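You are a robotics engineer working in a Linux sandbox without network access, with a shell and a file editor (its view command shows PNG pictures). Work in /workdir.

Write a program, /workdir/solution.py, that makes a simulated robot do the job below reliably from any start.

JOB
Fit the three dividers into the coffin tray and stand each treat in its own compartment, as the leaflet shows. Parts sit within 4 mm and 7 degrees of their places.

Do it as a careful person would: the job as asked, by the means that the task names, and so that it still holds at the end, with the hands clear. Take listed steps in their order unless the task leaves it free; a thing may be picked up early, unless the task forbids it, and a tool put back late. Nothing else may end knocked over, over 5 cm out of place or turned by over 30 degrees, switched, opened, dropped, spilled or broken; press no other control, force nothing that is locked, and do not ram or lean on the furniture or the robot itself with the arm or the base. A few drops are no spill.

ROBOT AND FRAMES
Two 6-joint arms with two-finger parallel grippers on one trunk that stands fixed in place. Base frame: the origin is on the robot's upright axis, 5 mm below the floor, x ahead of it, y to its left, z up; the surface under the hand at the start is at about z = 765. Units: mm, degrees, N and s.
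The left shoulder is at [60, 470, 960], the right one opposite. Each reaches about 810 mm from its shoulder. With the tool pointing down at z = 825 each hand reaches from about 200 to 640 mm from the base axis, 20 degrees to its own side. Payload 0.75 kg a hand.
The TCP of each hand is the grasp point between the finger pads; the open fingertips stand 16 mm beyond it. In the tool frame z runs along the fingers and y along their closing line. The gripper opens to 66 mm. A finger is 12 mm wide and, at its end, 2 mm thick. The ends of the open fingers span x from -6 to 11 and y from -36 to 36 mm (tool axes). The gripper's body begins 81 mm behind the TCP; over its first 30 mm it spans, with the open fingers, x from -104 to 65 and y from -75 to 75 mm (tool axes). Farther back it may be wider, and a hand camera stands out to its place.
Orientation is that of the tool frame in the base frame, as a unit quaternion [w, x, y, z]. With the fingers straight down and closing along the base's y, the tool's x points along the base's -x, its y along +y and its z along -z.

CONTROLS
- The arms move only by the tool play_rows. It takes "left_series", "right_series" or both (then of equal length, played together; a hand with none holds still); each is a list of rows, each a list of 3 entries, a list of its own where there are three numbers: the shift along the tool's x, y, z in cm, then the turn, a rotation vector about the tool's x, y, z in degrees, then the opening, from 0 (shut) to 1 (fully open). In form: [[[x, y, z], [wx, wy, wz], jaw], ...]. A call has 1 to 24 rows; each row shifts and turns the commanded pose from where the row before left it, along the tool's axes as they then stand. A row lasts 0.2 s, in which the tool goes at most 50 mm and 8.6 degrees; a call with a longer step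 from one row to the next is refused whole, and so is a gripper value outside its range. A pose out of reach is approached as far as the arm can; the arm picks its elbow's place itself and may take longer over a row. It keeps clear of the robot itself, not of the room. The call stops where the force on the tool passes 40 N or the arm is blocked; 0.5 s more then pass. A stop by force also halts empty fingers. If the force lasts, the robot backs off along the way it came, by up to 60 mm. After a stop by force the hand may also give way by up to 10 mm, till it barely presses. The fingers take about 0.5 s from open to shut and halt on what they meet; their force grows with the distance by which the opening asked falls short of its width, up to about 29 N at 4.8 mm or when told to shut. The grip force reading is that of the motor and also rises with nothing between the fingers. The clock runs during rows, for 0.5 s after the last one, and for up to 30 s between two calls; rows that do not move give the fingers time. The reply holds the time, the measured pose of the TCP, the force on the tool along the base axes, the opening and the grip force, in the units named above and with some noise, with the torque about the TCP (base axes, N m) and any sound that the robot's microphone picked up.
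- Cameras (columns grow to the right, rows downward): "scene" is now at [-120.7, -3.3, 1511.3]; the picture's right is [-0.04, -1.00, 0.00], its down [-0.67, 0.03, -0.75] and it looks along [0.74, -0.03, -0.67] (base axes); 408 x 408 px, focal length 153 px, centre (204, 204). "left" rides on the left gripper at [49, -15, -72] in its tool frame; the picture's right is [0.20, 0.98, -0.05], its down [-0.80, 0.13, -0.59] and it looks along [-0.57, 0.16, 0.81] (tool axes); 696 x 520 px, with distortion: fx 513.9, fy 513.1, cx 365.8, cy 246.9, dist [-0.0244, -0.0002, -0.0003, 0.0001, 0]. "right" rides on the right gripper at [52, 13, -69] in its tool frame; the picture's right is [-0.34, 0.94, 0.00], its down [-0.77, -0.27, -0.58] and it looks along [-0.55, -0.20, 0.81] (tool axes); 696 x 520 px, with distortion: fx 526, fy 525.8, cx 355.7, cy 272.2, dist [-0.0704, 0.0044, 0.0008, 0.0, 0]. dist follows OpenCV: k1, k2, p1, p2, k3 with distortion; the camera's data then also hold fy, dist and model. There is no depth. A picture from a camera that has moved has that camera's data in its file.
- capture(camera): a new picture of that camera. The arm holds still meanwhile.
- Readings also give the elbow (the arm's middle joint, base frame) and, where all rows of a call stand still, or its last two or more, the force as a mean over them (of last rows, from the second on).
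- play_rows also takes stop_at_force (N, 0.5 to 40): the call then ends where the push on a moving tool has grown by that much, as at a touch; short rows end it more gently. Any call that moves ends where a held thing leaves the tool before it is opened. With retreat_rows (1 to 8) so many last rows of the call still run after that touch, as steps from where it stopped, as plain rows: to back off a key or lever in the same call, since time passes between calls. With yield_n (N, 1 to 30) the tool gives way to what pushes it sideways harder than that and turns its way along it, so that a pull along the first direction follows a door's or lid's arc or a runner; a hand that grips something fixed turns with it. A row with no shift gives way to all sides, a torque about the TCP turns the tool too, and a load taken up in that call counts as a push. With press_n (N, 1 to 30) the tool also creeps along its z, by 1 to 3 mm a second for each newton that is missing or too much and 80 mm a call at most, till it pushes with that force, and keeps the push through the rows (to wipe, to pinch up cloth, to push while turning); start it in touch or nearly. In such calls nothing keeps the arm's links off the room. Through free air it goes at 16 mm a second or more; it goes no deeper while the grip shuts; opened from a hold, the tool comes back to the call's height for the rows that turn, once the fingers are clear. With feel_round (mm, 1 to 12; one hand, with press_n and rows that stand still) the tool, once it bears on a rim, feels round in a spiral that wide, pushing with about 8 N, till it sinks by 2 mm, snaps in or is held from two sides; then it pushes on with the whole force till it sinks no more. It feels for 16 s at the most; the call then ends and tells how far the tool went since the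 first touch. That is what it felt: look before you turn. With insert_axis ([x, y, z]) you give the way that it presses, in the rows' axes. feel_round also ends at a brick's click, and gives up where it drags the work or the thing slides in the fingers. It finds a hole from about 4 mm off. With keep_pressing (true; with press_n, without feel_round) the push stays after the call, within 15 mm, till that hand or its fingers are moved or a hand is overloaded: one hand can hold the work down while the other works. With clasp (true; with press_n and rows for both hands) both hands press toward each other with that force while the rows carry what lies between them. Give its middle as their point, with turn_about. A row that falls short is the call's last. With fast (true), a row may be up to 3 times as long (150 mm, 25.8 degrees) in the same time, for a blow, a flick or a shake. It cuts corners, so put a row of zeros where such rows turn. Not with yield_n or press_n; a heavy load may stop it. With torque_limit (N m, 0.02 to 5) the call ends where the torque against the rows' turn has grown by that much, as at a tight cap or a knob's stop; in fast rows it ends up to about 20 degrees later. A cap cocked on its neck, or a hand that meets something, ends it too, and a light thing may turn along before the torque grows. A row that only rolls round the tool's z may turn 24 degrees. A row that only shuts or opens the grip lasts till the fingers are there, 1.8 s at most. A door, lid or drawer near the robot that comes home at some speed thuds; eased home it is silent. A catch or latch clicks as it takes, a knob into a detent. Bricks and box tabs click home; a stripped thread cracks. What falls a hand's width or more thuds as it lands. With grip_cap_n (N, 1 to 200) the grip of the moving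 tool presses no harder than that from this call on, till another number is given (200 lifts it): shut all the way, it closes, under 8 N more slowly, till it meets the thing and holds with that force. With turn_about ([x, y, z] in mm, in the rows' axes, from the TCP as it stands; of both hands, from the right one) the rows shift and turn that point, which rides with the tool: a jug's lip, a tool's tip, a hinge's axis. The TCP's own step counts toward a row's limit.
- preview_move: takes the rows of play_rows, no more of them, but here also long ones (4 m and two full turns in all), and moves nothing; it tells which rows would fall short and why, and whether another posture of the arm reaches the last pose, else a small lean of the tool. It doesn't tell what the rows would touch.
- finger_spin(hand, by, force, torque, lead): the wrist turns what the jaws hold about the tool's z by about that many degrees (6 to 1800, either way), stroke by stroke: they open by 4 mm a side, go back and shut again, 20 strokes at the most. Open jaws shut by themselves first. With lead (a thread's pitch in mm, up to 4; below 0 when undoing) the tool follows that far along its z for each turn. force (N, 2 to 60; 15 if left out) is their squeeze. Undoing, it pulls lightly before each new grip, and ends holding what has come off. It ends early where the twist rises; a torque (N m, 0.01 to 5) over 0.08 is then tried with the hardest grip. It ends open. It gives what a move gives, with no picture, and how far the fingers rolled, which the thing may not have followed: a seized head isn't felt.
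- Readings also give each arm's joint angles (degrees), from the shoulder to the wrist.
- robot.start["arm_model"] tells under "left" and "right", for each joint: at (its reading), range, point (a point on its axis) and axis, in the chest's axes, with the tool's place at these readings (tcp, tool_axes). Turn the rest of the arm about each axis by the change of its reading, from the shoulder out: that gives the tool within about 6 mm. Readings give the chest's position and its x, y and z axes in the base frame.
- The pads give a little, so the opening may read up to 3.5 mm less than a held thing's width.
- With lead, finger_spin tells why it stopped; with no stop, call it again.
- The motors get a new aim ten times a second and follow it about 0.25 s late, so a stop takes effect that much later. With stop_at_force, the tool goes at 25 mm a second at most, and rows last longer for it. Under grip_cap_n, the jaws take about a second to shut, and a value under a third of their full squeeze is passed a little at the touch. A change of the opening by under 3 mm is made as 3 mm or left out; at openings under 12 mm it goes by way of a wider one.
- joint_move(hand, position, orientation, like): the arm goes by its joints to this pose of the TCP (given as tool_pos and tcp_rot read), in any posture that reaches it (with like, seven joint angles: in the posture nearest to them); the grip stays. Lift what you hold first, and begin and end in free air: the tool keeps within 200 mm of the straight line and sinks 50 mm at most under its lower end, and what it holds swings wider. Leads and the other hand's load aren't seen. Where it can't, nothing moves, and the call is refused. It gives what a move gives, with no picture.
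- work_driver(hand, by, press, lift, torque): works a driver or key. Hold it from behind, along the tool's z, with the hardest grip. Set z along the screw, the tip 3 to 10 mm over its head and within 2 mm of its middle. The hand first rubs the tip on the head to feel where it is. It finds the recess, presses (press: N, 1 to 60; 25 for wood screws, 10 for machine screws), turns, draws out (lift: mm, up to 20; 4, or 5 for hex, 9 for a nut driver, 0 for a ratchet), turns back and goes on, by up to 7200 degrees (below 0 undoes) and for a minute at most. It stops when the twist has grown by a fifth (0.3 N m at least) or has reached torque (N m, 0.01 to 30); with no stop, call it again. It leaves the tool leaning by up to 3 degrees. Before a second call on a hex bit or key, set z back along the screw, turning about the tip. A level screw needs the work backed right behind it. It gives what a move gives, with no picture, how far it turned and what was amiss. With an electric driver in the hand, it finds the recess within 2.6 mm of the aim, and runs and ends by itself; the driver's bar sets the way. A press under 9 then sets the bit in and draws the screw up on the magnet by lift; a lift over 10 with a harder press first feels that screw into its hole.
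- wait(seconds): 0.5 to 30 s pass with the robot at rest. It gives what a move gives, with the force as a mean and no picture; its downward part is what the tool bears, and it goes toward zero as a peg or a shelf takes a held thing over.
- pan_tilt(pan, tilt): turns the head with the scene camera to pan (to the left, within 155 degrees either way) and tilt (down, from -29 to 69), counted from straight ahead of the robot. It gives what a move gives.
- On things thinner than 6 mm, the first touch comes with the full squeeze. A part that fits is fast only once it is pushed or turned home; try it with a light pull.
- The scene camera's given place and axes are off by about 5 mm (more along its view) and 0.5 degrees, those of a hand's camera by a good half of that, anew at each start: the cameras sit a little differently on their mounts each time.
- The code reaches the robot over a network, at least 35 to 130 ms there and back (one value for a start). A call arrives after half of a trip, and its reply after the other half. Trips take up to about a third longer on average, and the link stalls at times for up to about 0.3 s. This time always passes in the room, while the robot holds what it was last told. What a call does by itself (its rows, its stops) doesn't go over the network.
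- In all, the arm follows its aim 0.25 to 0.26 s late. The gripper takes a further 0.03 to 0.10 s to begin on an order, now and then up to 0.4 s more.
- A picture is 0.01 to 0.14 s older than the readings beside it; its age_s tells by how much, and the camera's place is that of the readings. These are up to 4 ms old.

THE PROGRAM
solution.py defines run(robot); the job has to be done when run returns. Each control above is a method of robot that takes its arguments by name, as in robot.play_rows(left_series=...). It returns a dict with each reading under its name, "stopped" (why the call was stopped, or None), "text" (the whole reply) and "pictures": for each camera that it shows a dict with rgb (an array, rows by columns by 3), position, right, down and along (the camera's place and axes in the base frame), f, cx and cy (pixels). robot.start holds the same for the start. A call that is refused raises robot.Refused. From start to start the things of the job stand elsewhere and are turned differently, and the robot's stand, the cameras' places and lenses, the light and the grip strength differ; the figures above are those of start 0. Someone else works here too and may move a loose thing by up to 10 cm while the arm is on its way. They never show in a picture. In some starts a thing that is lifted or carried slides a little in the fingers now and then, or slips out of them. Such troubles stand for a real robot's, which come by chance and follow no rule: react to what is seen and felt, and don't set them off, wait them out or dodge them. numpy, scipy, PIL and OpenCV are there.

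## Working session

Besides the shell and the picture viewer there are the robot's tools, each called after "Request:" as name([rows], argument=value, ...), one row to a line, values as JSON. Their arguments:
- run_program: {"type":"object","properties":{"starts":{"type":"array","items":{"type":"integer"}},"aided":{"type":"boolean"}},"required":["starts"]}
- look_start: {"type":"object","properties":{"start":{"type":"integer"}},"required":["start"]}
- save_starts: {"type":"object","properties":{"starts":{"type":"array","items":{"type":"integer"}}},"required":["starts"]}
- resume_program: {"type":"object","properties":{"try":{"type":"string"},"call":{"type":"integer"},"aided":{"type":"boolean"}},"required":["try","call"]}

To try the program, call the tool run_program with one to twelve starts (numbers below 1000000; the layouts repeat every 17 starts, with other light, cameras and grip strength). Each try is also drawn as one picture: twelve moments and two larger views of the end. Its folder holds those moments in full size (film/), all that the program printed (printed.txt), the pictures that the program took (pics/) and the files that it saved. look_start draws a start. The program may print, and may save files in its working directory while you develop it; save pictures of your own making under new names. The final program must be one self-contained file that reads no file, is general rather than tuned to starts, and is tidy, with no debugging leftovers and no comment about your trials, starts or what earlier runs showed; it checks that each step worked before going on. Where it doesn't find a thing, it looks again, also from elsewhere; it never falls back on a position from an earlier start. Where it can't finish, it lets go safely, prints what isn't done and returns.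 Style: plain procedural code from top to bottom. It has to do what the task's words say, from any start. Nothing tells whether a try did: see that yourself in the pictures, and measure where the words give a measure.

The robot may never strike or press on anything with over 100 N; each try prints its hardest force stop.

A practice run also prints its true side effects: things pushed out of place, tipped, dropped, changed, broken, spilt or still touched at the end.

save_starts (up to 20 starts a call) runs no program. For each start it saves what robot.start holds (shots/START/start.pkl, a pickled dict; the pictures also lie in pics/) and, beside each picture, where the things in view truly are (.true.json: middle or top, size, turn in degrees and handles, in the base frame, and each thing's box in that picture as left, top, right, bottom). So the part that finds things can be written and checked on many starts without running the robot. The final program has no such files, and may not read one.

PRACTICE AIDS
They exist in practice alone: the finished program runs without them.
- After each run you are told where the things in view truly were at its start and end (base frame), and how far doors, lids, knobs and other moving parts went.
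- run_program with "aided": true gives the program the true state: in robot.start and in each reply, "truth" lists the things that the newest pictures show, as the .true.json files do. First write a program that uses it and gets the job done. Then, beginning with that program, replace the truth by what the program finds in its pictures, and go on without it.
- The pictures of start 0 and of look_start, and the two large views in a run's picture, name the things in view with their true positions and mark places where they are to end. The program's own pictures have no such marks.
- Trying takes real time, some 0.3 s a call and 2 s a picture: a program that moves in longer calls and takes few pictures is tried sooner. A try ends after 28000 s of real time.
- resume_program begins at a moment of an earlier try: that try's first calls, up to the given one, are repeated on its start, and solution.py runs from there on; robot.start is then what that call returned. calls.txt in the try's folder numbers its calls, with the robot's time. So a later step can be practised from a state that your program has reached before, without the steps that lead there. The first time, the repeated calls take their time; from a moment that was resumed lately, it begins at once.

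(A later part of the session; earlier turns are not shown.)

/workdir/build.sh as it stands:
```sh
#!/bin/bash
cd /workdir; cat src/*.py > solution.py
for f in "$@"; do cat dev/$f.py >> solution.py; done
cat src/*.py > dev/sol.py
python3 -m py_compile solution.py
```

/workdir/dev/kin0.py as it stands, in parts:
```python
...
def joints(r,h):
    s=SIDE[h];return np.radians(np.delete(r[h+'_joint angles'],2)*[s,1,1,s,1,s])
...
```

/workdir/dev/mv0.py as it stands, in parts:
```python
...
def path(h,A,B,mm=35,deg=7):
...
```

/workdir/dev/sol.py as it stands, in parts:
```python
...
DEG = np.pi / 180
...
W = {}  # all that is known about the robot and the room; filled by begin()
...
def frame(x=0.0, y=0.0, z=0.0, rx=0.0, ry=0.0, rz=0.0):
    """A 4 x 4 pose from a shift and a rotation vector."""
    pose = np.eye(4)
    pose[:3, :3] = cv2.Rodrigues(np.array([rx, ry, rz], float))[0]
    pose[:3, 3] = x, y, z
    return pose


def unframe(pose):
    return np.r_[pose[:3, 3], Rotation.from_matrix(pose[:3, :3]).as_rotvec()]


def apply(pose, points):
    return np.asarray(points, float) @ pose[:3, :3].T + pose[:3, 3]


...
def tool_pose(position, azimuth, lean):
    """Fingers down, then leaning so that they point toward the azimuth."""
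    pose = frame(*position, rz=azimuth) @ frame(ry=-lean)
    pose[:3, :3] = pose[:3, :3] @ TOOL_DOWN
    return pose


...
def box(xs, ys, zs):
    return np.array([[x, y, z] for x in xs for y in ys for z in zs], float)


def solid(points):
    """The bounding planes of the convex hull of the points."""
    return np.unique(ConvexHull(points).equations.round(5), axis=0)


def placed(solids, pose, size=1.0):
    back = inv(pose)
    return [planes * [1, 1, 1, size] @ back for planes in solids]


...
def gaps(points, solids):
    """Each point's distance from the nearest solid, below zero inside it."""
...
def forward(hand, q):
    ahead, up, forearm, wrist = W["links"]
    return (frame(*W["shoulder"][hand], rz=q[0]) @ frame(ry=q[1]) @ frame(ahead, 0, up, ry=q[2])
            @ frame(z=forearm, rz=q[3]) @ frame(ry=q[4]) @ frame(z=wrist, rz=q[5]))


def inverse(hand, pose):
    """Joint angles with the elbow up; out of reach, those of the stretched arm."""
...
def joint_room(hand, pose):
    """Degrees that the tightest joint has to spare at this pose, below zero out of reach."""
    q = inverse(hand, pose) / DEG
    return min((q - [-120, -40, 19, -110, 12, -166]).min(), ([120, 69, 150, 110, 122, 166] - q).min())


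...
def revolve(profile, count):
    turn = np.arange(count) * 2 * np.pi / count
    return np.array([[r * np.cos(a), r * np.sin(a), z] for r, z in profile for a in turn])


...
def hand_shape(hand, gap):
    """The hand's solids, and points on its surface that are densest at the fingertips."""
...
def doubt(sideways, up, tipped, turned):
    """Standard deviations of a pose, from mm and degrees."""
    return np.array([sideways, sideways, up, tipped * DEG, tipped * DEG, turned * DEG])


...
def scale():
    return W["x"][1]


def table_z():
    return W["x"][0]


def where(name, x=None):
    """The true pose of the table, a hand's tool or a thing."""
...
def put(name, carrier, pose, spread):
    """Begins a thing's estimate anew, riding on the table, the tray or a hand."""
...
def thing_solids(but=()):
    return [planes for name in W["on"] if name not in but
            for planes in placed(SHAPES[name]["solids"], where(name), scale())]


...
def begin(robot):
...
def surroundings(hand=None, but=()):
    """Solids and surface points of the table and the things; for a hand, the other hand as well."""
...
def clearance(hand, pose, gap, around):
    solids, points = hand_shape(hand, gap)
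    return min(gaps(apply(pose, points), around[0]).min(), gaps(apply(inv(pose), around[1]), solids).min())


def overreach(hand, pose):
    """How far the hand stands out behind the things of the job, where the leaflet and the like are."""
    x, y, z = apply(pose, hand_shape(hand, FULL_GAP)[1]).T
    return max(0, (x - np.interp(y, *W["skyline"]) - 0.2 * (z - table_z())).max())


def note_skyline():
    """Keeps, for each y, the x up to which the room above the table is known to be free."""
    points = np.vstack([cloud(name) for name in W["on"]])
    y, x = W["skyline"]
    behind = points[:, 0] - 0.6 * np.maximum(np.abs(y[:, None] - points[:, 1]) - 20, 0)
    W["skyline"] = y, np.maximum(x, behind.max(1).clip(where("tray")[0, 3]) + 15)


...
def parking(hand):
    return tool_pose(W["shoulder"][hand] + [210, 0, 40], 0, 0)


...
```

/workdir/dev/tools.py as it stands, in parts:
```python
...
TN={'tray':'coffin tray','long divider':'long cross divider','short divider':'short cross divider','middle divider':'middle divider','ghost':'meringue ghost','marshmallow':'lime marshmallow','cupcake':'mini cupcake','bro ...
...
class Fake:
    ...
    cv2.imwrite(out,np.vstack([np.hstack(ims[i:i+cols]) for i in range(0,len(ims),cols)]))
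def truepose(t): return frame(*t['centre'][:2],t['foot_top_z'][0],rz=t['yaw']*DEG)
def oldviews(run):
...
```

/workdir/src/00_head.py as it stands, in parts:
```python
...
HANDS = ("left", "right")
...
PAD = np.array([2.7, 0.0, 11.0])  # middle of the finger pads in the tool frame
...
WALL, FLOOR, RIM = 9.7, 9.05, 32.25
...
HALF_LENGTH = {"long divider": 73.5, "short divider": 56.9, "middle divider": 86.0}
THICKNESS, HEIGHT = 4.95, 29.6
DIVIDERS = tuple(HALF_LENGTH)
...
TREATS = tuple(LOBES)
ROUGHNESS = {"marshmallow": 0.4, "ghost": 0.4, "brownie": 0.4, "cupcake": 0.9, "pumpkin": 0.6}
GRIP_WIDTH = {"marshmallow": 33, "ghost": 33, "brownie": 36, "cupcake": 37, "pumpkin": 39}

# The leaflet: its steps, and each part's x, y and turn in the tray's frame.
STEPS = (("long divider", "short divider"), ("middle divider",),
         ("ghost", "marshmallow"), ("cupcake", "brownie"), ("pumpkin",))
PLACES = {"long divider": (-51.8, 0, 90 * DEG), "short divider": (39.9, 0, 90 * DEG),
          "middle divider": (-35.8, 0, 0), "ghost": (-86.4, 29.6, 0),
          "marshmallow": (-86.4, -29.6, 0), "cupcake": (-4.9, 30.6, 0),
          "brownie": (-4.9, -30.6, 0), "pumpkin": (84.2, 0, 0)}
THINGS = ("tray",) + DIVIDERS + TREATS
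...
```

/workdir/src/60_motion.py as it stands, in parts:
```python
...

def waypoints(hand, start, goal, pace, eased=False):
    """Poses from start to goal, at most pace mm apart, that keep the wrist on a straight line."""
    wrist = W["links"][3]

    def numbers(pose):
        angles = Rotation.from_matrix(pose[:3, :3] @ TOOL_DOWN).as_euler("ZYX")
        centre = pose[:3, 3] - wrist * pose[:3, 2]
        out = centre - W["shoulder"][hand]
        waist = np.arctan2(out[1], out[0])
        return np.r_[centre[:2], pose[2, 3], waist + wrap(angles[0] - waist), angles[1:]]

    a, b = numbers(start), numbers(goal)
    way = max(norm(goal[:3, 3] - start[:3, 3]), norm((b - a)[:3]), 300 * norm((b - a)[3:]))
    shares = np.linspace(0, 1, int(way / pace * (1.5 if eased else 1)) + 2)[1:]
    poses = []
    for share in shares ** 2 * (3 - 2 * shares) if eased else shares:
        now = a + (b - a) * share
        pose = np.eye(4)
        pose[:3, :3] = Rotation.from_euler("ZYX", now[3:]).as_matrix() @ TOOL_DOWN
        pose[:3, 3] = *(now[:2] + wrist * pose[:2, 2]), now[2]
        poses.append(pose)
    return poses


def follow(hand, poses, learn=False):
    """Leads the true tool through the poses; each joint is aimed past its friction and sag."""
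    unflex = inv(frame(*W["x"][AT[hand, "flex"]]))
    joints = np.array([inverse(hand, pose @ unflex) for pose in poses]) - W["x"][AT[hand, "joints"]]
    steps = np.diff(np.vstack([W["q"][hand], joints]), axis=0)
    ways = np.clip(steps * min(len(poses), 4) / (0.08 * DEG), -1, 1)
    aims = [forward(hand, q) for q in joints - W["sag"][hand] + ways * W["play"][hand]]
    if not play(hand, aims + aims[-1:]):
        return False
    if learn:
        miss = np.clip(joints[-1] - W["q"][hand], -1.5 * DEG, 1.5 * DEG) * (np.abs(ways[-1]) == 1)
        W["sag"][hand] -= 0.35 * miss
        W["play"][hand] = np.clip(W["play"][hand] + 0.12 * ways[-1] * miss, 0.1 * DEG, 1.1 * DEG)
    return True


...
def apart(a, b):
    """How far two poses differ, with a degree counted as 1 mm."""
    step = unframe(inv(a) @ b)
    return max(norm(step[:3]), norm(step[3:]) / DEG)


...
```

Request:
run_program(starts=[21,26,27,28,29,30,31,32,33], aided=true)

```text
start 21: the program ran to its end; ended at 55 s after 31 calls; force stops 0; side effects: none; picture: runs/008_start21/film.png
truly, at the start (base frame, mm): coffin tray middle [580.0, -84.0, 780.0], turned -88.0 degrees; long cross divider middle [516.0, 130.0, 784.0], turned -155.0 degrees; short cross divider middle [481.0, 206.0, 784.0], turned -155.0 degrees; middle divider middle [498.0, 168.0, 784.0], turned -155.0 degrees; meringue ghost middle [596.0, -371.0, 796.0], turned -37.0 degrees; lime marshmallow middle [494.0, -293.0, 789.0], turned 174.0 degrees; mini cupcake middle [480.0, -370.0, 795.0], turned 83.0 degrees; cobweb brownie middle [547.0, -349.0, 786.0], turned 157.0 degrees; pumpkin cake middle [586.0, -310.0, 791.0], turned 149.0 degrees; divider holder middle [498.0, 168.0, 770.0], turned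 -65.0 degrees; white serving slab middle [540.0, -338.0, 767.0], turned -98.0 degrees
truly, at the end (base frame, mm): coffin tray middle [580.0, -84.0, 780.0], turned -88.0 degrees; long cross divider middle [516.0, 130.0, 784.0], turned -155.0 degrees; short cross divider middle [481.0, 206.0, 784.0], turned -155.0 degrees; middle divider middle [498.0, 168.0, 784.0], turned -155.0 degrees; meringue ghost middle [596.0, -371.0, 796.0], turned -37.0 degrees; lime marshmallow middle [494.0, -293.0, 789.0], turned 174.0 degrees; mini cupcake middle [480.0, -370.0, 795.0], turned 83.0 degrees; cobweb brownie middle [547.0, -349.0, 786.0], turned 157.0 degrees; pumpkin cake middle [586.0, -310.0, 791.0], turned 149.0 degrees; white serving slab middle [540.0, -338.0, 767.0], turned -98.0 degrees; pizza box lid middle [597.0, 505.0, 802.0], turned to -0.0 degrees (shut 0.0, open 125.0); pizza box middle [581.0, 504.0, 783.0], turned 93.0 degrees; divider holder middle [498.0, 168.0, 770.0], turned -65.0 degrees
truly, parts that move: pizza box lid turns from 0 (shut) to 125 (open) degrees: -0 at the start, -0 to -0 on the way, -0 at the end
cpu 2 calls 31

start 26: the program ran to its end; ended at 53 s after 30 calls; force stops 0; side effects: none; picture: runs/008_start26/film.png
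truly, at the start (base frame, mm): coffin tray middle [457.0, -81.0, 783.0], turned -99.0 degrees; long cross divider middle [514.0, 121.0, 787.0], turned -171.0 degrees; short cross divider middle [502.0, 204.0, 787.0], turned 10.0 degrees; middle divider middle [508.0, 162.0, 787.0], turned -171.0 degrees; meringue ghost middle [460.0, -330.0, 800.0], turned 12.0 degrees; lime marshmallow middle [343.0, -245.0, 793.0], turned 48.0 degrees; mini cupcake middle [362.0, -333.0, 798.0], turned 135.0 degrees; cobweb brownie middle [400.0, -295.0, 790.0], turned 77.0 degrees; pumpkin cake middle [476.0, -257.0, 795.0], turned 32.0 degrees; divider holder middle [508.0, 162.0, 774.0], turned -81.0 degrees; white serving slab middle [413.0, -302.0, 771.0], turned -95.0 degrees; sweets board leaflet middle [664.0, -229.0, 907.0], turned -93.0 degrees; flask cap middle [698.0, 266.0, 987.0], turned 37.0 degrees; black flask middle [698.0, 266.0, 881.0], turned 37.0 degrees
truly, at the end (base frame, mm): coffin tray middle [457.0, -81.0, 783.0], turned -99.0 degrees; long cross divider middle [514.0, 121.0, 787.0], turned -171.0 degrees; short cross divider middle [502.0, 204.0, 787.0], turned 10.0 degrees; middle divider middle [508.0, 162.0, 787.0], turned -171.0 degrees; meringue ghost middle [460.0, -330.0, 800.0], turned 12.0 degrees; lime marshmallow middle [343.0, -245.0, 793.0], turned 48.0 degrees; mini cupcake middle [362.0, -333.0, 798.0], turned 135.0 degrees; cobweb brownie middle [400.0, -295.0, 790.0], turned 77.0 degrees; pumpkin cake middle [476.0, -257.0, 795.0], turned 32.0 degrees; white serving slab middle [413.0, -302.0, 771.0], turned -95.0 degrees; pizza box lid middle [520.0, 523.0, 803.0], turned to -0.0 degrees (shut 0.0, open 125.0); pizza box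 middle [505.0, 523.0, 786.0], turned 89.0 degrees; divider holder middle [508.0, 162.0, 774.0], turned -81.0 degrees
truly, parts that move: pizza box lid turns from 0 (shut) to 125 (open) degrees: -0 at the start, -0 to -0 on the way, -0 at the end; straw box flap turns from 0 (shut) to 88 (open) degrees: 0 at the start, 0 to 0 on the way, 0 at the end
#11 STOP None | time: 22.7 left_tool_pos: [383.9, 229.1, 897.2] left_tcp_rot: [0.347, 0.258, 0.893, -0.124] left_ft_force: [2.9, -2.6, -0.7] left_torque: [0.07, -0.02, 0.07] le
cpu 2 calls 30

start 27: the program ran to its end; ended at 54 s after 30 calls; force stops 0; side effects: none; picture: runs/008_start27/film.png
truly, at the start (base frame, mm): coffin tray middle [487.0, 73.0, 784.0], turned -87.0 degrees; long cross divider middle [557.0, 293.0, 789.0], turned -175.0 degrees; short cross divider middle [550.0, 379.0, 789.0], turned -175.0 degrees; middle divider middle [554.0, 336.0, 789.0], turned -175.0 degrees; meringue ghost middle [511.0, -238.0, 801.0], turned -84.0 degrees; lime marshmallow middle [386.0, -135.0, 794.0], turned 65.0 degrees; mini cupcake middle [522.0, -168.0, 800.0], turned -135.0 degrees; cobweb brownie middle [465.0, -209.0, 791.0], turned -111.0 degrees; pumpkin cake middle [367.0, -236.0, 796.0], turned 29.0 degrees; white serving slab middle [456.0, -192.0, 772.0], turned -96.0 degrees; divider holder middle [554.0, 336.0, 775.0], turned -85.0 degrees; sweets board leaflet middle [740.0, -82.0, 900.0], turned -90.0 degrees; flask cap middle [770.0, 380.0, 988.0], turned 50.0 degrees
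truly, at the end (base frame, mm): coffin tray middle [487.0, 73.0, 784.0], turned -87.0 degrees; long cross divider middle [557.0, 293.0, 789.0], turned -175.0 degrees; short cross divider middle [550.0, 379.0, 789.0], turned -175.0 degrees; middle divider middle [554.0, 336.0, 789.0], turned -175.0 degrees; meringue ghost middle [511.0, -238.0, 801.0], turned -84.0 degrees; lime marshmallow middle [386.0, -135.0, 794.0], turned 65.0 degrees; mini cupcake middle [522.0, -168.0, 800.0], turned -135.0 degrees; cobweb brownie middle [465.0, -209.0, 791.0], turned -111.0 degrees; pumpkin cake middle [367.0, -236.0, 796.0], turned 29.0 degrees; divider holder middle [554.0, 336.0, 775.0], turned -85.0 degrees; pizza box lid middle [563.0, 660.0, 808.0], turned to -0.0 degrees (shut 0.0, open 125.0); pizza box middle [545.0, 660.0, 789.0], turned 91.0 degrees; white serving slab middle [456.0, -192.0, 772.0], turned -96.0 degrees
truly, parts that move: pizza box lid turns from 0 (shut) to 125 (open) degrees: -0 at the start, -0 to -0 on the way, -0 at the end
cpu 2 calls 30

start 28: the program ran to its end; ended at 52 s after 30 calls; force stops 0; side effects: none; picture: runs/008_start28/film.png
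truly, at the start (base frame, mm): coffin tray middle [368.0, 14.0, 773.0], turned -99.0 degrees; long cross divider middle [416.0, -269.0, 777.0], turned -165.0 degrees; short cross divider middle [394.0, -188.0, 777.0], turned -165.0 degrees; middle divider middle [405.0, -229.0, 777.0], turned -165.0 degrees; meringue ghost middle [570.0, 349.0, 790.0], turned -16.0 degrees; lime marshmallow middle [560.0, 261.0, 783.0], turned -151.0 degrees; mini cupcake middle [526.0, 191.0, 789.0], turned 23.0 degrees; cobweb brownie middle [486.0, 231.0, 780.0], turned -46.0 degrees; pumpkin cake middle [644.0, 308.0, 785.0], turned 131.0 degrees; pizza box lid middle [448.0, 633.0, 794.0], turned to -0.0 degrees (shut 0.0, open 125.0); divider holder middle [405.0, -229.0, 763.0], turned -75.0 degrees; pizza box middle [432.0, 632.0, 776.0], turned 93.0 degrees; sweets board leaflet middle [655.0, -103.0, 881.0], turned -88.0 degrees
truly, at the end (base frame, mm): coffin tray middle [368.0, 14.0, 773.0], turned -99.0 degrees; long cross divider middle [416.0, -269.0, 777.0], turned -165.0 degrees; short cross divider middle [394.0, -188.0, 777.0], turned -165.0 degrees; middle divider middle [405.0, -229.0, 777.0], turned -165.0 degrees; meringue ghost middle [570.0, 349.0, 790.0], turned -16.0 degrees; lime marshmallow middle [560.0, 261.0, 783.0], turned -151.0 degrees; mini cupcake middle [526.0, 191.0, 789.0], turned 23.0 degrees; cobweb brownie middle [486.0, 231.0, 780.0], turned -46.0 degrees; pumpkin cake middle [644.0, 308.0, 785.0], turned 131.0 degrees; pizza box lid middle [448.0, 633.0, 794.0], turned to -0.0 degrees (shut 0.0, open 125.0); pizza box middle [432.0, 632.0, 776.0], turned 93.0 degrees; divider holder middle [405.0, -229.0, 763.0], turned -75.0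 degrees; white serving slab middle [558.0, 275.0, 761.0], turned -42.0 degrees; flask cap middle [702.0, 389.0, 977.0], turned 63.0 degrees
truly, parts that move: pizza box lid turns from 0 (shut) to 125 (open) degrees: -0 at the start, -0 to -0 on the way, -0 at the end; straw box flap turns from 0 (shut) to 88 (open) degrees: 0 at the start, 0 to 0 on the way, 0 at the end
cpu 2 calls 30

start 29: the program ran to its end; ended at 51 s after 30 calls; force stops 0; side effects: none; picture: runs/008_start29/film.png
truly, at the start (base frame, mm): coffin tray middle [563.0, -16.0, 779.0], turned -107.0 degrees; long cross divider middle [529.0, 194.0, 784.0], turned 157.0 degrees; short cross divider middle [563.0, 274.0, 784.0], turned 157.0 degrees; middle divider middle [546.0, 234.0, 784.0], turned 157.0 degrees; meringue ghost middle [480.0, -335.0, 796.0], turned -173.0 degrees; lime marshmallow middle [369.0, -218.0, 788.0], turned 103.0 degrees; mini cupcake middle [530.0, -258.0, 794.0], turned -3.0 degrees; cobweb brownie middle [451.0, -271.0, 785.0], turned -107.0 degrees; pumpkin cake middle [368.0, -281.0, 790.0], turned 56.0 degrees; white serving slab middle [432.0, -278.0, 766.0], turned -103.0 degrees; sweets board leaflet middle [744.0, -215.0, 895.0], turned -103.0 degrees; pizza box lid middle [733.0, 549.0, 800.0], turned to -0.0 degrees (shut 0.0, open 125.0); pizza box middle [717.0, 552.0, 782.0], turned 78.0 degrees
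truly, at the end (base frame, mm): coffin tray middle [563.0, -16.0, 779.0], turned -107.0 degrees; long cross divider middle [529.0, 194.0, 784.0], turned 157.0 degrees; short cross divider middle [563.0, 274.0, 784.0], turned 157.0 degrees; middle divider middle [546.0, 234.0, 784.0], turned 157.0 degrees; meringue ghost middle [480.0, -335.0, 796.0], turned -173.0 degrees; lime marshmallow middle [369.0, -218.0, 788.0], turned 103.0 degrees; mini cupcake middle [530.0, -258.0, 794.0], turned -3.0 degrees; cobweb brownie middle [451.0, -271.0, 785.0], turned -107.0 degrees; pumpkin cake middle [368.0, -281.0, 790.0], turned 56.0 degrees; white serving slab middle [432.0, -278.0, 766.0], turned -103.0 degrees; divider holder middle [546.0, 234.0, 769.0], turned -113.0 degrees
truly, parts that move: pizza box lid turns from 0 (shut) to 125 (open) degrees: -0 at the start, -0 to -0 on the way, -0 at the end
cpu 2 calls 30

start 30: the program ran to its end; ended at 54 s after 30 calls; force stops 0; side effects: none; picture: runs/008_start30/film.png
truly, at the start (base frame, mm): coffin tray middle [544.0, 13.0, 786.0], turned -74.0 degrees; long cross divider middle [438.0, 213.0, 791.0], turned 159.0 degrees; short cross divider middle [471.0, 297.0, 791.0], turned 159.0 degrees; middle divider middle [454.0, 255.0, 791.0], turned 159.0 degrees; meringue ghost middle [511.0, -194.0, 803.0], turned -174.0 degrees; lime marshmallow middle [661.0, -260.0, 795.0], turned -44.0 degrees; mini cupcake middle [569.0, -242.0, 801.0], turned -100.0 degrees; cobweb brownie middle [637.0, -179.0, 792.0], turned 80.0 degrees; pumpkin cake middle [510.0, -264.0, 798.0], turned -59.0 degrees; divider holder middle [454.0, 255.0, 776.0], turned -111.0 degrees; white serving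 slab middle [584.0, -229.0, 772.0], turned -91.0 degrees
truly, at the end (base frame, mm): coffin tray middle [544.0, 13.0, 786.0], turned -74.0 degrees; long cross divider middle [438.0, 213.0, 791.0], turned 159.0 degrees; short cross divider middle [471.0, 297.0, 791.0], turned 159.0 degrees; middle divider middle [454.0, 255.0, 791.0], turned 159.0 degrees; meringue ghost middle [511.0, -194.0, 803.0], turned -174.0 degrees; lime marshmallow middle [661.0, -260.0, 795.0], turned -44.0 degrees; mini cupcake middle [569.0, -242.0, 801.0], turned -100.0 degrees; cobweb brownie middle [637.0, -179.0, 792.0], turned 80.0 degrees; pumpkin cake middle [510.0, -264.0, 798.0], turned -59.0 degrees; pizza box lid middle [458.0, 610.0, 805.0], turned to -0.0 degrees (shut 0.0, open 125.0); pizza box middle [443.0, 606.0, 788.0], turned 104.0 degrees; divider holder middle [454.0, 255.0, 776.0], turned -111.0 degrees
truly, parts that move: pizza box lid turns from 0 (shut) to 125 (open) degrees: -0 at the start, -0 to -0 on the way, -0 at the end; straw box flap turns from 0 (shut) to 88 (open) degrees: 0 at the start, 0 to 0 on the way, 0 at the end
cpu 2 calls 30

start 31: the program ran to its end; ended at 58 s after 30 calls; force stops 0; side effects: none; picture: runs/008_start31/film.png
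truly, at the start (base frame, mm): coffin tray middle [574.0, -24.0, 783.0], turned -81.0 degrees; long cross divider middle [503.0, 169.0, 788.0], turned -177.0 degrees; short cross divider middle [484.0, 258.0, 788.0], turned -177.0 degrees; middle divider middle [500.0, 214.0, 788.0], turned -177.0 degrees; meringue ghost middle [637.0, -317.0, 800.0], turned 84.0 degrees; lime marshmallow middle [510.0, -354.0, 793.0], turned -61.0 degrees; mini cupcake middle [650.0, -252.0, 799.0], turned 167.0 degrees; cobweb brownie middle [591.0, -280.0, 790.0], turned 98.0 degrees; pumpkin cake middle [512.0, -265.0, 795.0], turned -127.0 degrees; divider holder middle [500.0, 214.0, 773.0], turned -87.0 degrees; white serving slab middle [574.0, -298.0, 770.0], turned -83.0 degrees
truly, at the end (base frame, mm): coffin tray middle [574.0, -24.0, 783.0], turned -81.0 degrees; long cross divider middle [503.0, 169.0, 788.0], turned -177.0 degrees; short cross divider middle [484.0, 258.0, 788.0], turned -177.0 degrees; middle divider middle [500.0, 214.0, 788.0], turned -177.0 degrees; meringue ghost middle [637.0, -317.0, 800.0], turned 84.0 degrees; lime marshmallow middle [510.0, -354.0, 793.0], turned -61.0 degrees; mini cupcake middle [650.0, -252.0, 799.0], turned 167.0 degrees; cobweb brownie middle [591.0, -280.0, 790.0], turned 98.0 degrees; pumpkin cake middle [512.0, -265.0, 795.0], turned -127.0 degrees; pizza box lid middle [465.0, 566.0, 804.0], turned to -0.0 degrees (shut 0.0, open 125.0); pizza box middle [450.0, 562.0, 786.0], turned 105.0 degrees; white serving slab middle [574.0, -298.0, 770.0], turned -83.0 degrees; divider holder middle [500.0, 214.0, 773.0], turned -87.0 degrees
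truly, parts that move: pizza box lid turns from 0 (shut) to 125 (open) degrees: -0 at the start, -0 to -0 on the way, -0 at the end; straw box flap turns from 0 (shut) to 88 (open) degrees: 0 at the start, 0 to 0 on the way, 0 at the end
cpu 2 calls 30

start 32: the program ran to its end; ended at 51 s after 30 calls; force stops 0; side effects: none; picture: runs/008_start32/film.png
truly, at the start (base frame, mm): coffin tray middle [472.0, -125.0, 777.0], turned -87.0 degrees; long cross divider middle [482.0, 53.0, 781.0], turned -171.0 degrees; short cross divider middle [469.0, 139.0, 781.0], turned -171.0 degrees; middle divider middle [475.0, 96.0, 781.0], turned -171.0 degrees; meringue ghost middle [479.0, -325.0, 793.0], turned -99.0 degrees; lime marshmallow middle [346.0, -374.0, 786.0], turned -3.0 degrees; mini cupcake middle [379.0, -306.0, 792.0], turned 99.0 degrees; cobweb brownie middle [406.0, -369.0, 783.0], turned 104.0 degrees; pumpkin cake middle [468.0, -398.0, 788.0], turned 15.0 degrees; divider holder middle [475.0, 96.0, 767.0], turned -81.0 degrees; white serving slab middle [425.0, -362.0, 763.0], turned -100.0 degrees; sweets board leaflet middle [724.0, -226.0, 903.0], turned -94.0 degrees
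truly, at the end (base frame, mm): coffin tray middle [472.0, -125.0, 777.0], turned -87.0 degrees; long cross divider middle [482.0, 53.0, 781.0], turned -171.0 degrees; short cross divider middle [469.0, 139.0, 781.0], turned -171.0 degrees; middle divider middle [475.0, 96.0, 781.0], turned -171.0 degrees; meringue ghost middle [479.0, -325.0, 793.0], turned -99.0 degrees; lime marshmallow middle [346.0, -374.0, 786.0], turned -3.0 degrees; mini cupcake middle [379.0, -306.0, 792.0], turned 99.0 degrees; cobweb brownie middle [406.0, -369.0, 783.0], turned 104.0 degrees; pumpkin cake middle [468.0, -398.0, 788.0], turned 15.0 degrees; white serving slab middle [425.0, -362.0, 763.0], turned -100.0 degrees; pizza box lid middle [592.0, 460.0, 796.0], turned to -0.0 degrees (shut 0.0, open 125.0); pizza box middle [576.0, 460.0, 778.0], turned 88.0 degrees
truly, parts that move: pizza box lid turns from 0 (shut) to 125 (open) degrees: -0 at the start, -0 to -0 on the way, -0 at the end; straw box flap turns from 0 (shut) to 88 (open) degrees: 0 at the start, 0 to 0 on the way, 0 at the end
cpu 2 calls 30

start 33: the program ran to its end; ended at 57 s after 30 calls; force stops 0; side effects: none; picture: runs/008_start33/film.png
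truly, at the start (base frame, mm): coffin tray middle [515.0, -9.0, 777.0], turned -104.0 degrees; long cross divider middle [507.0, 166.0, 781.0], turned 166.0 degrees; short cross divider middle [528.0, 248.0, 781.0], turned 166.0 degrees; middle divider middle [518.0, 207.0, 781.0], turned 166.0 degrees; meringue ghost middle [521.0, -298.0, 793.0], turned 50.0 degrees; lime marshmallow middle [443.0, -224.0, 786.0], turned -18.0 degrees; mini cupcake middle [543.0, -202.0, 791.0], turned -51.0 degrees; cobweb brownie middle [395.0, -205.0, 783.0], turned -101.0 degrees; pumpkin cake middle [374.0, -291.0, 788.0], turned -50.0 degrees; white serving slab middle [450.0, -244.0, 764.0], turned -98.0 degrees; divider holder middle [518.0, 207.0, 767.0], turned -104.0 degrees; sweets board leaflet middle [742.0, -234.0, 901.0], turned -98.0 degrees
truly, at the end (base frame, mm): coffin tray middle [515.0, -9.0, 777.0], turned -104.0 degrees; long cross divider middle [507.0, 166.0, 781.0], turned 166.0 degrees; short cross divider middle [528.0, 248.0, 781.0], turned 166.0 degrees; middle divider middle [518.0, 207.0, 781.0], turned 166.0 degrees; meringue ghost middle [521.0, -298.0, 793.0], turned 50.0 degrees; lime marshmallow middle [443.0, -224.0, 786.0], turned -18.0 degrees; mini cupcake middle [543.0, -202.0, 791.0], turned -51.0 degrees; cobweb brownie middle [395.0, -205.0, 783.0], turned -101.0 degrees; pumpkin cake middle [374.0, -291.0, 788.0], turned -50.0 degrees; white serving slab middle [450.0, -244.0, 764.0], turned -98.0 degrees; divider holder middle [518.0, 207.0, 767.0], turned -104.0 degrees
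truly, parts that move: pizza box lid turns from 0 (shut) to 125 (open) degrees: -0 at the start, -0 to -0 on the way, -0 at the end
cpu 2 calls 30
```

View /workdir/v/a.png

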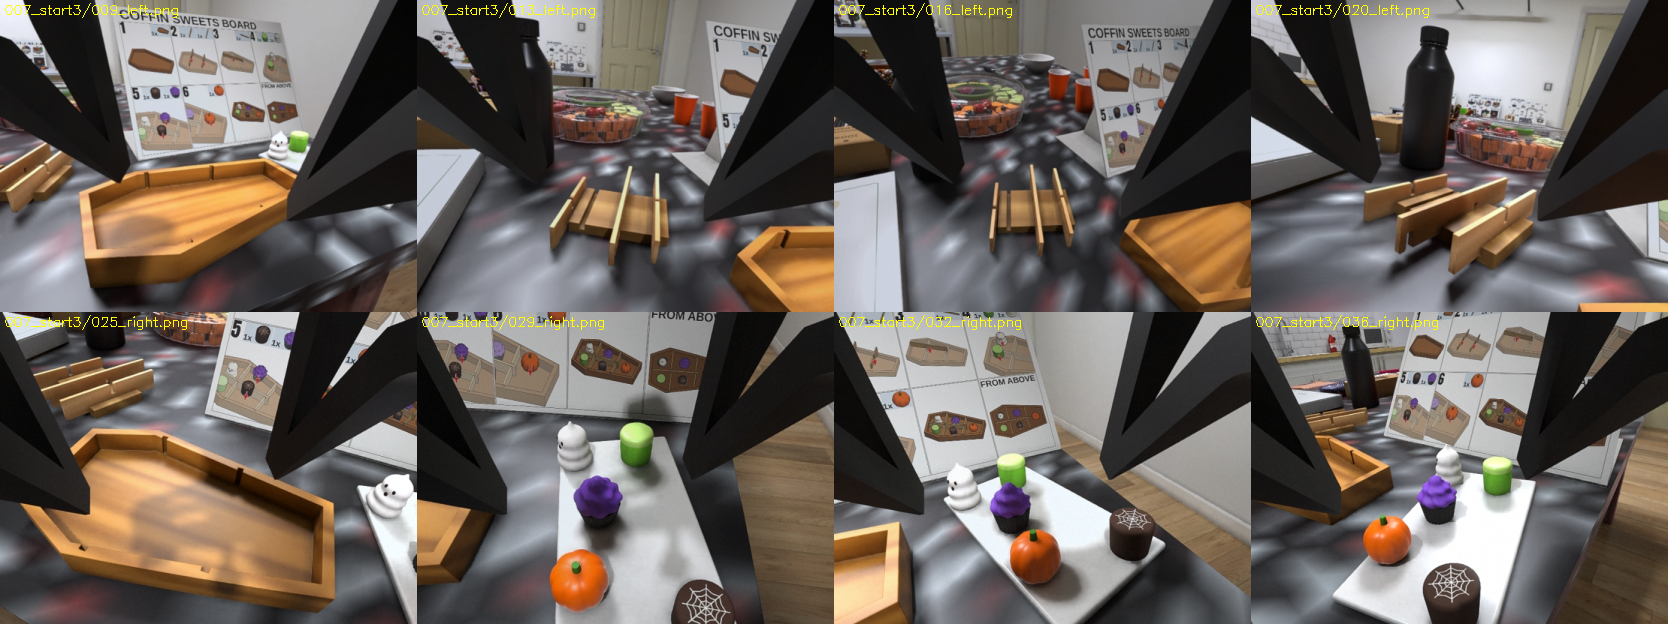

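```bash
cd /workdir && cat >> dev/tools.py <<'E'
SURVEYS=['007_start%d'%i for i in (0,1,2,3)]+['008_start21']+['007_start%d'%i for i in (5,6,7,8)]+['008_start%d'%i for i in range(26,34)]
def load(run):
    start,L,w,bare=pickle.load(open(f'/workdir/runs/{run}/log.pkl','rb'));T={}
    for r in [start]+[l[3] for l in L]:
        for x in r.get('truth',[]) or []: T.setdefault(x['name'],x)
    begin(Fake(start));W['bare']=bare
    return start,L,w,T
def picture(run,l):
    c=l[2]['camera'];p=dict(l[3]['pictures'][c])
    for f in sorted(glob.glob(f'/workdir/runs/{run}/pics/*_{c}.json')):
        if f not in JS: JS[f]=json.load(open(f))
        j=JS[f]
        if np.allclose(j['position'],p['position'],atol=.051) and abs(j.get('age_s',0)-p.get('age_s',0))<1e-6 and '/000_' not in f:
            p['rgb']=cv2.imread(f[:-4]+'png')[...,::-1].copy();p['file']=f[:-4]+'png';return p
JS={}
E
cat > /tmp/c.py <<'E'
import sys;sys.path.insert(0,'/workdir/dev')
from tools import *
start,L,w,T=load('008_start26')
l=L[10];print(l[3]['text'][-420:]);print(np.array([r[0]+r[1] for r in l[2]['left_series']]))
print(L[9][3]['left_joint angles'],l[3]['left_joint angles'])
print([picture('008_start26',l)['file'][-14:] for l in L if l[1]=='capture'])
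E
python3 /tmp/c.py; head -c 600 runs/008_start26/calls.txt
```

```text
-0.002, 1.0, 0.009]
right_ft_force: [3.0, 0.3, 1.5]
right_torque: [-0.05, 0.05, -0.02]
right_opening: 66.1
right_finger_force: 0.1
right_joint angles: [-0.2, -28.3, 0.0, 128.0, 1.1, 79.5, -0.7]
right_elbow: [-30.1, -469.8, 1252.0]
left joints allow a turn about the tool's z of: [260.0, -200.0]
chest position: [0.0, 0.1, 960.1]
chest axes: [[1.0, 0.0, 0.0], [0.0, 1.0, 0.0], [0.0, 0.0, 1.0]]
head pan, tilt: [0.0, 50.0]
[[-1.61 -0.61 -1.28  0.99 -1.88 -0.73]
 [ 0.23  0.58  0.07  0.65  0.29  1.44]
 [-0.17  0.82 -0.08  1.9   0.01  2.25]
 [-0.15  1.23 -0.19  2.83  0.07  2.67]
 [-0.3   1.58 -0.38  3.29 -0.63  4.15]
 [-0.01  2.94 -0.56  0.2  -0.26  4.64]
 [ 0.69  1.72 -0.64  4.01  0.92  4.84]
 [ 0.27  1.75 -0.84  3.57 -0.14  5.59]
 [ 1.5   1.27 -0.35  3.97  1.21  3.8 ]
 [ 0.82  1.   -0.85  2.77  0.07  3.45]
 [ 0.62  0.61 -0.62  1.84  0.04  2.32]
 [ 0.24  0.21 -0.24  0.67  0.01  0.85]
 [ 0.    0.    0.    0.    0.    0.  ]]
1 4.7 s play_rows
2 7.7 s play_rows
3 8.9 s pan_tilt
4 9.0 s capture
5 14.4 s play_rows
6 15.4 s play_rows
7 15.5 s capture
8 19.2 s play_rows
9 20.2 s play_rows
10 20.3 s capture
11 22.7 s play_rows
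12 23.7 s play_rows
13 23.8 s capture
14 26.9 s play_rows
15 27.9 s play_rows
16 28.0 s capture
17 32.1 s play_rows
18 36.4 s play_rows
19 37.4 s play_rows
20 37.5 s capture
21 41.0 s play_rows
22 42.1 s play_rows
23 42.2 s capture
24 44.0 s play_rows
25 45.0 s play_rows
26 45.1 s capture
27 48.4 s play_rows
28 49.4 s play_rows
29 49.5 s capture
30 53.2 s play_rowsTraceback (most recent call last):
  File "/tmp/c.py", line 5, in <module>
    print(L[9][3]['left_joint angles'],l[3]['left_joint angles'])
          ~~~~~~~^^^^^^^^^^^^^^^^^^^^^
KeyError: 'left_joint angles'
```

```bash
cd /workdir && cat > /tmp/c.py <<'E'
import sys;sys.path.insert(0,'/workdir/dev')
from tools import *
start,L,w,T=load('008_start26')
l=L[10];print([x for x in l[3]['text'].split('\n') if 'reach' in x])
print(L[8][3]['left_joint angles'],l[3]['left_joint angles'])
print([picture('008_start26',l)['file'][-14:] for l in L if l[1]=='capture'])
a=L[9][4]['aim']['left']
for r in l[2]['left_series']:
    a=a@frame(*(np.array(r[0])*10),*(np.array(r[1])*DEG));print(inverse('left',a)/DEG)
# joint misses at the ends of all calls
for run in SURVEYS[:6]:
    start,L,w,T=load(run)
    for l in L:
        if l[1]=='capture' and l[2]['camera']!='scene':
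            h=l[2]['camera'];print(run[-3:],h[0],(l[4]['q'][h]-inverse(h,l[4]['aim'][h]))/DEG) if l[0]<18 else 0
E
python3 /tmp/c.py
```

```text
["left hand out of reach, approached as far as the arm can: row 6 (row 6: the arm can't take that pose from this posture; short by 18.0 mm and 3.0 degrees)"]
[52.5, 6.7, 0.0, 130.4, -70.9, 20.5, 99.0] [37.2, 0.1, 0.0, 136.3, -65.2, 1.1, 69.7]
['/005_scene.png', 's/009_left.png', 's/013_left.png', 's/016_left.png', 's/020_left.png', '/026_right.png', '/029_right.png', '/033_right.png', '/037_right.png']
[-52.62   5.13 129.82  68.74  20.88 -96.54]
[-51.38   4.69 130.95  69.89  19.15 -95.47]
[-48.74   3.54 132.29  70.77  15.45 -92.13]
[-44.59   1.99 134.03  69.47   9.83 -85.1 ]
[-39.12   0.37 135.69  55.29   3.03 -62.75]
[-32.68  -0.98 136.87 -51.78   2.59  53.65]
[-25.78  -1.8  137.32 -69.57  11.19  81.3 ]
[-19.07  -2.   136.4  -68.64  19.59  90.74]
[-13.15  -0.39 135.49 -66.02  27.07  96.86]
[ -8.53   0.2  134.33 -63.29  33.   101.22]
[ -5.54   0.75 133.35 -61.31  36.88 103.98]
[ -4.48   0.98 132.96 -60.57  38.28 104.97]
[ -4.48   0.98 132.96 -60.57  38.28 104.97]
rt0 l [ 0.08 -0.39  0.75  0.35 -0.13  0.  ]
rt0 l [ 0.28 -0.4   0.06 -0.51 -0.44  0.31]
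rt0 l [-0.09 -0.53  0.34 -1.33 -0.18  0.89]
rt0 l [ 0.25 -0.5   0.67  0.21 -0.34 -0.3 ]
rt1 l [ 0.33 -0.37  0.56  0.22  0.25 -0.29]
rt1 l [-0.11 -0.74  0.99 -0.73 -0.11  0.54]
rt1 l [ 0.01  0.62  0.84 -0.5  -0.14  0.23]
rt1 l [ 0.33 -0.74 -0.1   0.19  0.12 -0.06]
rt2 l [ 0.06  0.47  1.59  1.28 -0.07 -0.62]
rt2 l [-0.39  0.89  0.56  1.64 -0.25 -0.77]
rt2 l [-0.33  0.22  0.55  1.46 -0.49 -0.92]
rt2 l [0.08 0.54 0.66 1.2  0.13 0.24]
rt3 l [ 0.42  0.48  1.09  1.08  0.18 -0.49]
rt3 l [-0.34  0.07  0.85  1.64 -0.02 -1.1 ]
rt3 l [-0.42  1.1   1.11  0.94 -0.43 -0.55]
rt3 l [ 0.2   0.33  0.55  1.26  0.28 -0.67]
t21 l [ 0.19 -0.54  0.81 -0.19 -0.06 -0.44]
t21 l [-0.13 -0.01  0.07 -0.26 -0.09 -0.34]
t21 l [ 0.08 -0.71  1.28 -1.03 -0.42  0.39]
t21 l [ 0.35 -0.86  0.18 -0.17 -0.3   0.21]
rt5 l [ 0.27 -0.26  0.1  -0.09  0.6   0.27]
rt5 l [-0.03  0.51 -0.21 -0.55 -0.33  0.47]
rt5 l [-0.13 -0.37  0.69 -0.94 -0.17  0.34]
rt5 l [ 0.45 -0.5   0.61  0.05 -0.24  0.35]
```

```bash
cd /workdir && python3 - <<'E'
p='src/60_motion.py';s=open(p).read()
a=s.index('def waypoints');b=s.index('def follow')
s=s[:a]+'''def waypoints(hand, start, goal, pace, eased=False):
    """Poses from start to goal, at most pace mm apart. Wide turns are made by the wrist's joints."""
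    step, wrist = unframe(inv(start) @ goal), frame(z=-W["links"][3])
    first, last = inverse(hand, start), inverse(hand, goal)
    wide = norm(step[3:]) > 12 * DEG or norm(goal[:2, 3] - start[:2, 3]) > 60
    way = max(norm(step[:3]), 300 * norm(step[3:]), 160 * wide * np.abs(last - first).max())
    shares = np.linspace(0, 1, int(way / pace * (1.5 if eased else 1)) + 2)[1:]
    poses = []
    for share in shares ** 2 * (3 - 2 * shares) if eased else shares:
        pose = start @ frame(*step * share)
        if wide:
            centre = ((1 - share) * start @ wrist + share * goal @ wrist)[:3, 3]
            arm = inverse(hand, frame(*centre) @ inv(wrist))[:3]
            height, pose = pose[2, 3], forward(hand, np.r_[arm, (first + share * (last - first))[3:]])
            pose[2, 3] = height
        poses.append(pose)
    return poses


'''+s[b:]
open(p,'w').write(s)
p='src/00_head.py';s=open(p).read()
s=s.replace('''"pumpkin": 39}
''','''"pumpkin": 39}
GRIP_HEIGHT = {"marshmallow": 21, "ghost": 20, "brownie": 20, "cupcake": 21, "pumpkin": 18}
''');open(p,'w').write(s)
E
cat > src/70_plan.py <<'E'


# ---------------------------------------------------------------- choosing grips

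def seat(name):
    """A part's place in the tray's frame."""
    x, y, turn = PLACES[name]
    return frame(x * scale(), y * scale(), FLOOR * scale(), rz=turn)


def like_turns(name):
    """The turns, in degrees, after which a part looks the same."""
    if name in ("ghost", "middle divider"):
        return (0,)
    return (0, 180) if name in DIVIDERS else tuple(range(0, 360, 15))


def width(name):
    return GRIP_WIDTH.get(name, THICKNESS) * scale()


def grips(name):
    """Ways to hold an upright part: turn about it and lean in degrees, and mm along it."""
    if name in TREATS:
        return list(product(range(0, 360, 15), range(-10, 41, 5), (0,)))
    reach = HALF_LENGTH[name] * scale() - 20
    return list(product((0, 180), range(-35, 41, 5), [u for u in range(-64, 65, 8) if 10 < abs(u) < reach]))


def grip_pose(name, grip):
    """The tool in the part's frame."""
    turn, lean, along = grip
    height = GRIP_HEIGHT[name] * scale() if name in TREATS else HEIGHT * scale() - 10
    return tool_pose((along, 0, height), turn * DEG, lean * DEG) @ frame(*-PAD)


def pose_cost(hand, pose, gap, around, wanted=7):
    """What speaks against working at this pose: tight joints, tight room, reaching far back."""
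    room = joint_room(hand, pose)
    if room < 0 or joint_room(hand, frame(z=40) @ pose) < 0:
        return np.inf
    free = clearance(hand, pose, gap, around)
    if free < 0:
        return np.inf
    return (max(0, 20 - room) / 10) ** 2 + (2.3 * max(0, 1 - free / wanted)) ** 2 + (overreach(hand, pose) / 25) ** 2


def grip_costs(name, pose, keys, taking):
    """The cost of each (hand, grip) that can take the part, or let go of it, at this pose."""
    around = surroundings(but=[name])
    gap, wanted = (width(name) + 16, 9) if taking else (width(name) + 7, 6)
    costs = {(hand, grip): pose_cost(hand, pose @ grip_pose(name, grip), gap, around, wanted)
             + 0.4 * (grip[1] / 30) ** 2 + (grip[2] / 70) ** 2 for hand, grip in keys}
    return {key: cost for key, cost in costs.items() if cost < np.inf}


def seat_costs(name, tray):
    """For each (hand, grip), the least cost of putting the part in, and the part's turn for it."""
    costs = {}
    for (hand, grip), cost in grip_costs(name, tray @ seat(name), product(HANDS, grips(name)), False).items():
        for turn in like_turns(name):
            key = hand, ((grip[0] - turn) % 360,) + grip[1:]
            costs[key] = min(costs.get(key, (np.inf, 0)), (cost, turn))
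    return costs


def cheapest(costs, count):
    ranked = sorted(costs, key=costs.get)
    return [key for hand in HANDS for key in [k for k in ranked if k[0] == hand][:count]]


def resting_places(name):
    """Poses on the bare table, between the arms, where a part can stand to be gripped anew."""
    solids = thing_solids([name])
    spots = box(np.arange(230, 520, 10), np.arange(-200, 201, 20), (table_z(),))
    stretch = np.max([norm(spots[:, :2] - W["shoulder"][hand][:2], axis=1) for hand in HANDS], 0)
    half = HALF_LENGTH.get(name, 0) * scale()
    places = []
    for turn in np.arange(0, 360, 15) * DEG:
        points = (spots[:, None] + apply(frame(rz=turn), box(np.linspace(-half, half, 5), (0,), (15,)))).reshape(-1, 3)
        free = gaps(points, solids) - (25 if name in TREATS else 0)
        room = np.minimum(free, bare_room(points) - 10).reshape(-1, 5).min(1)
        cost = np.where(room > 10, (np.maximum(45 - room, 0) / 20) ** 2, np.inf)
        best = np.argmin(cost + (np.maximum(stretch - 540, 0) / 70) ** 2)
        places.append((frame(*spots[best], rz=turn), cost[best]))
    return [place for place in places if place[1] < np.inf]


def plan_move(name):
    """The best next move of a part: cost, hand, grip, what it goes onto and its pose there."""
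    here = grip_costs(name, where(name), product(HANDS, grips(name)), True)
    there = seat_costs(name, where("tray"))
    plans = [(here[key] + there[key][0], *key, "tray", seat(name) @ frame(rz=there[key][1] * DEG))
             for key in here if key in there]
    if here and there and min([plan[0] for plan in plans], default=np.inf) > 4:
        for pose, cost in resting_places(name):
            down = grip_costs(name, pose, cheapest(here, 30), False)
            up = grip_costs(name, pose, cheapest(there, 30), True)
            if down and up:
                key = min(down, key=lambda k: here[k] + down[k])
                cost += 3.5 + here[key] + down[key] + min(up[k] + there[k][0] for k in up)
                plans.append((cost, *key, "table", inv(where("table")) @ pose))
    return min(plans, key=lambda plan: plan[0], default=None)
E
cat > src/50_find.py <<'E'


def bare_room(points):
    return W["bare"](points)
E
./build.sh && cat > /tmp/c.py <<'E'
import sys;sys.path.insert(0,'/workdir/dev')
from tools import *
def hazards(T):
    out={}
    t=T.get('sweets board leaflet')
    if t:
        P=truepose(t);w,d,h=t['size']
        out['leaf']=placed([solid([[x,y,z] for x in(-w/2,w/2) for y,z in((-d/2,0),(d/2,0),(-d/2+.36*h,h))])],P)
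    t=T.get('black flask') or T.get('flask cap')
    if t: out['flask']=placed([solid(revolve([(42,740),(42,930),(20,990)],16))],frame(*t['centre'][:2]))
    return out
for run in SURVEYS:
    start,L,w,T=load(run);t=T['coffin tray'];W['x'][:2]=t['foot_top_z'][0],t['size'][0]/269
    for n in THINGS: put(n,'table',truepose(T[TN[n]]),doubt(0,0,0,0))
    for h in HANDS: W['q'][h]=inverse(h,parking(h))
    note_skyline();H=hazards(T);t0=time.time();x0=t['centre'][0]
    W['bare']=lambda p:p[:,0]-max(x0-200,230)
    o=[];m={}
    pulls=[max(min([c[0] for c in seat_costs(n,frame(-d)@where('tray')).values()],default=99) for n in THINGS[1:]) for d in (0,40)]
    if pulls[0]>pulls[1]+1: put('tray','table',frame(-40)@where('tray'),doubt(0,0,0,0))
    for n in sum(STEPS,()):
        s=n[:3]
        for k in range(3):
            p=plan_move(n)
            if p is None: s+=' NONE';break
            s+=' %s%d,%d:%.0f'%(p[1][0].upper(),p[2][1],p[2][2],p[0]) if n in DIVIDERS else ' %s%d:%.0f'%(p[1][0].upper(),p[2][1],p[0])
            for P in (where(n),where(p[3])@p[4]):
                for k,so in H.items(): m[k]=min(m.get(k,999),int(gaps(apply(P@grip_pose(n,p[2]),hand_shape(p[1],66)[1]),so).min()))
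            put(n,p[3],where(p[3])@p[4],doubt(0,0,0,0))
            if p[3]=='tray': break
        o.append(s)
    print(run[9:],np.array(pulls),'|'.join(o),m,round(time.time()-t0))
E
python3 /tmp/c.py
```

```text
0 [0.1  0.06] lon L0,-16:0|sho L10,-16:0|mid L0,16:0|gho R0:4 L0:1|mar L40:3|cup R25:3|bro R20:1|pum R-10:0 {'leaf': 62, 'flask': 123} 5
1 [0.07 0.55] lon R5,16:0|sho R0,-16:0|mid R0,16:0|gho L20:6 R-10:1|mar L35:2|cup R25:1|bro L-10:4 R0:0|pum L-5:4 R0:0 {'leaf': 96, 'flask': 122} 7
2 [1.22 1.82] lon R25,-48:3|sho R15,-24:1|mid R-5,16:6 L-30,-40:2|gho L25:4|mar L20:1|cup L-5:8 R35:3|bro L25:5 R20:0|pum L20:5 R20:0 {'leaf': 67, 'flask': 52} 6
3 [0.18 0.06] lon L35,40:6 R5,-16:0|sho L30,32:5 R0,-16:0|mid L35,32:6 R5,16:0|gho R20:3|mar R-10:1|cup R0:0|bro R0:0|pum R0:0 {'leaf': 57, 'flask': 115} 7
21 [3.66 1.6 ] lon L-10,16:6 R-25,-24:1|sho L-10,16:5 R-10,-16:0|mid L5,-16:6 R-25,24:2|gho NONE|mar R30:3|cup R30:1|bro R15:0|pum R-5:0 {'leaf': 94, 'flask': 231} 5
5 [0.45 2.1 ] lon R15,-16:0|sho R5,-16:0|mid R-5,16:1|gho L15:2|mar L20:0|cup L-5:4 R20:0|bro L-5:4 R-5:0|pum R40:3 {'leaf': 51, 'flask': 78} 6
6 [0.72 0.63] lon L-35,16:2|sho L-30,-24:1|mid L-15,16:7 R25,24:1|gho R-5:6 L20:2|mar R5:4 L20:0|cup R30:6|bro R25:1|pum R0:0 {'leaf': 43, 'flask': 125} 7
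7 [0.6  0.29] lon L-15,-16:0|sho L0,16:4 R-15,-16:0|mid L-20,16:1|gho R-5:4 L20:1|mar R5:4 L-5:0|cup R25:4|bro R20:1|pum R10:0 {'leaf': 83, 'flask': 111} 7
8 [0.44 0.39] lon L20,-16:1|sho L0,16:4 R-5,-16:0|mid L-20,16:4|gho R-5:5 L20:1|mar R30:4|cup R25:1|bro R-10:0|pum R0:0 {'leaf': 58, 'flask': 129} 5
26 [0.41 0.19] lon L-25,-24:1|sho L0,16:4 R0,-16:0|mid L-5,-16:4 R-5,16:0|gho R-5:5 L20:2|mar R15:3|cup R10:0|bro R0:0|pum R-5:0 {'leaf': 43, 'flask': 74} 7
27 [0.37 0.3 ] lon L-5,16:0|sho L20,-16:1|mid L-5,16:0|gho R-5:4 L0:0|mar L35:3|cup R-5:4 L15:0|bro R30:3|pum R20:1 {'leaf': 91, 'flask': 72} 6
28 [0.05 0.05] lon R15,-40:4|sho R0,16:0|mid R10,24:0|gho L20:1|mar L15:0|cup L-5:0|bro L0:0|pum L20:0 {'leaf': 46, 'flask': 11} 5
29 [2.02 1.58] lon L25,-40:2|sho L10,16:6 R-30,-24:3|mid L0,-16:7 R-35,40:3|gho R-5:11 L35:6|mar R-5:5 L25:1|cup NONE|bro R30:3|pum R15:0 {'leaf': 75, 'flask': 150} 6
30 [0.91 6.67] lon L-20,-16:1|sho L5,16:5 R-25,-24:1|mid L-25,16:2|gho R-5:4 L20:1|mar R25:5 L20:0|cup R-5:13 L35:9|bro R30:1|pum R25:1 {'leaf': 75, 'flask': 226} 7
31 [2.22 3.08] lon L-35,-40:3|sho L-10,16:5 R-25,-24:1|mid L-5,-16:6 L-35,-40:2|gho R20:9 L25:4|mar R-5:5 L20:1|cup R35:10|bro R30:1|pum R25:1 {'leaf': 73, 'flask': 101} 6
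32 [0.22 0.1 ] lon R30,40:3|sho L0,16:4 R0,-16:0|mid L-5,-16:4 R5,16:0|gho R20:2|mar R15:1|cup R-5:0|bro R0:0|pum R-5:0 {'leaf': 90, 'flask': 209} 6
33 [0.99 0.66] lon L20,-24:1|sho L25,-32:3|mid L0,-16:5 R-30,32:2|gho R-5:5 L20:2|mar R-5:4 L15:0|cup R30:6|bro R20:2|pum R10:0 {'leaf': 80, 'flask': 168} 7
```

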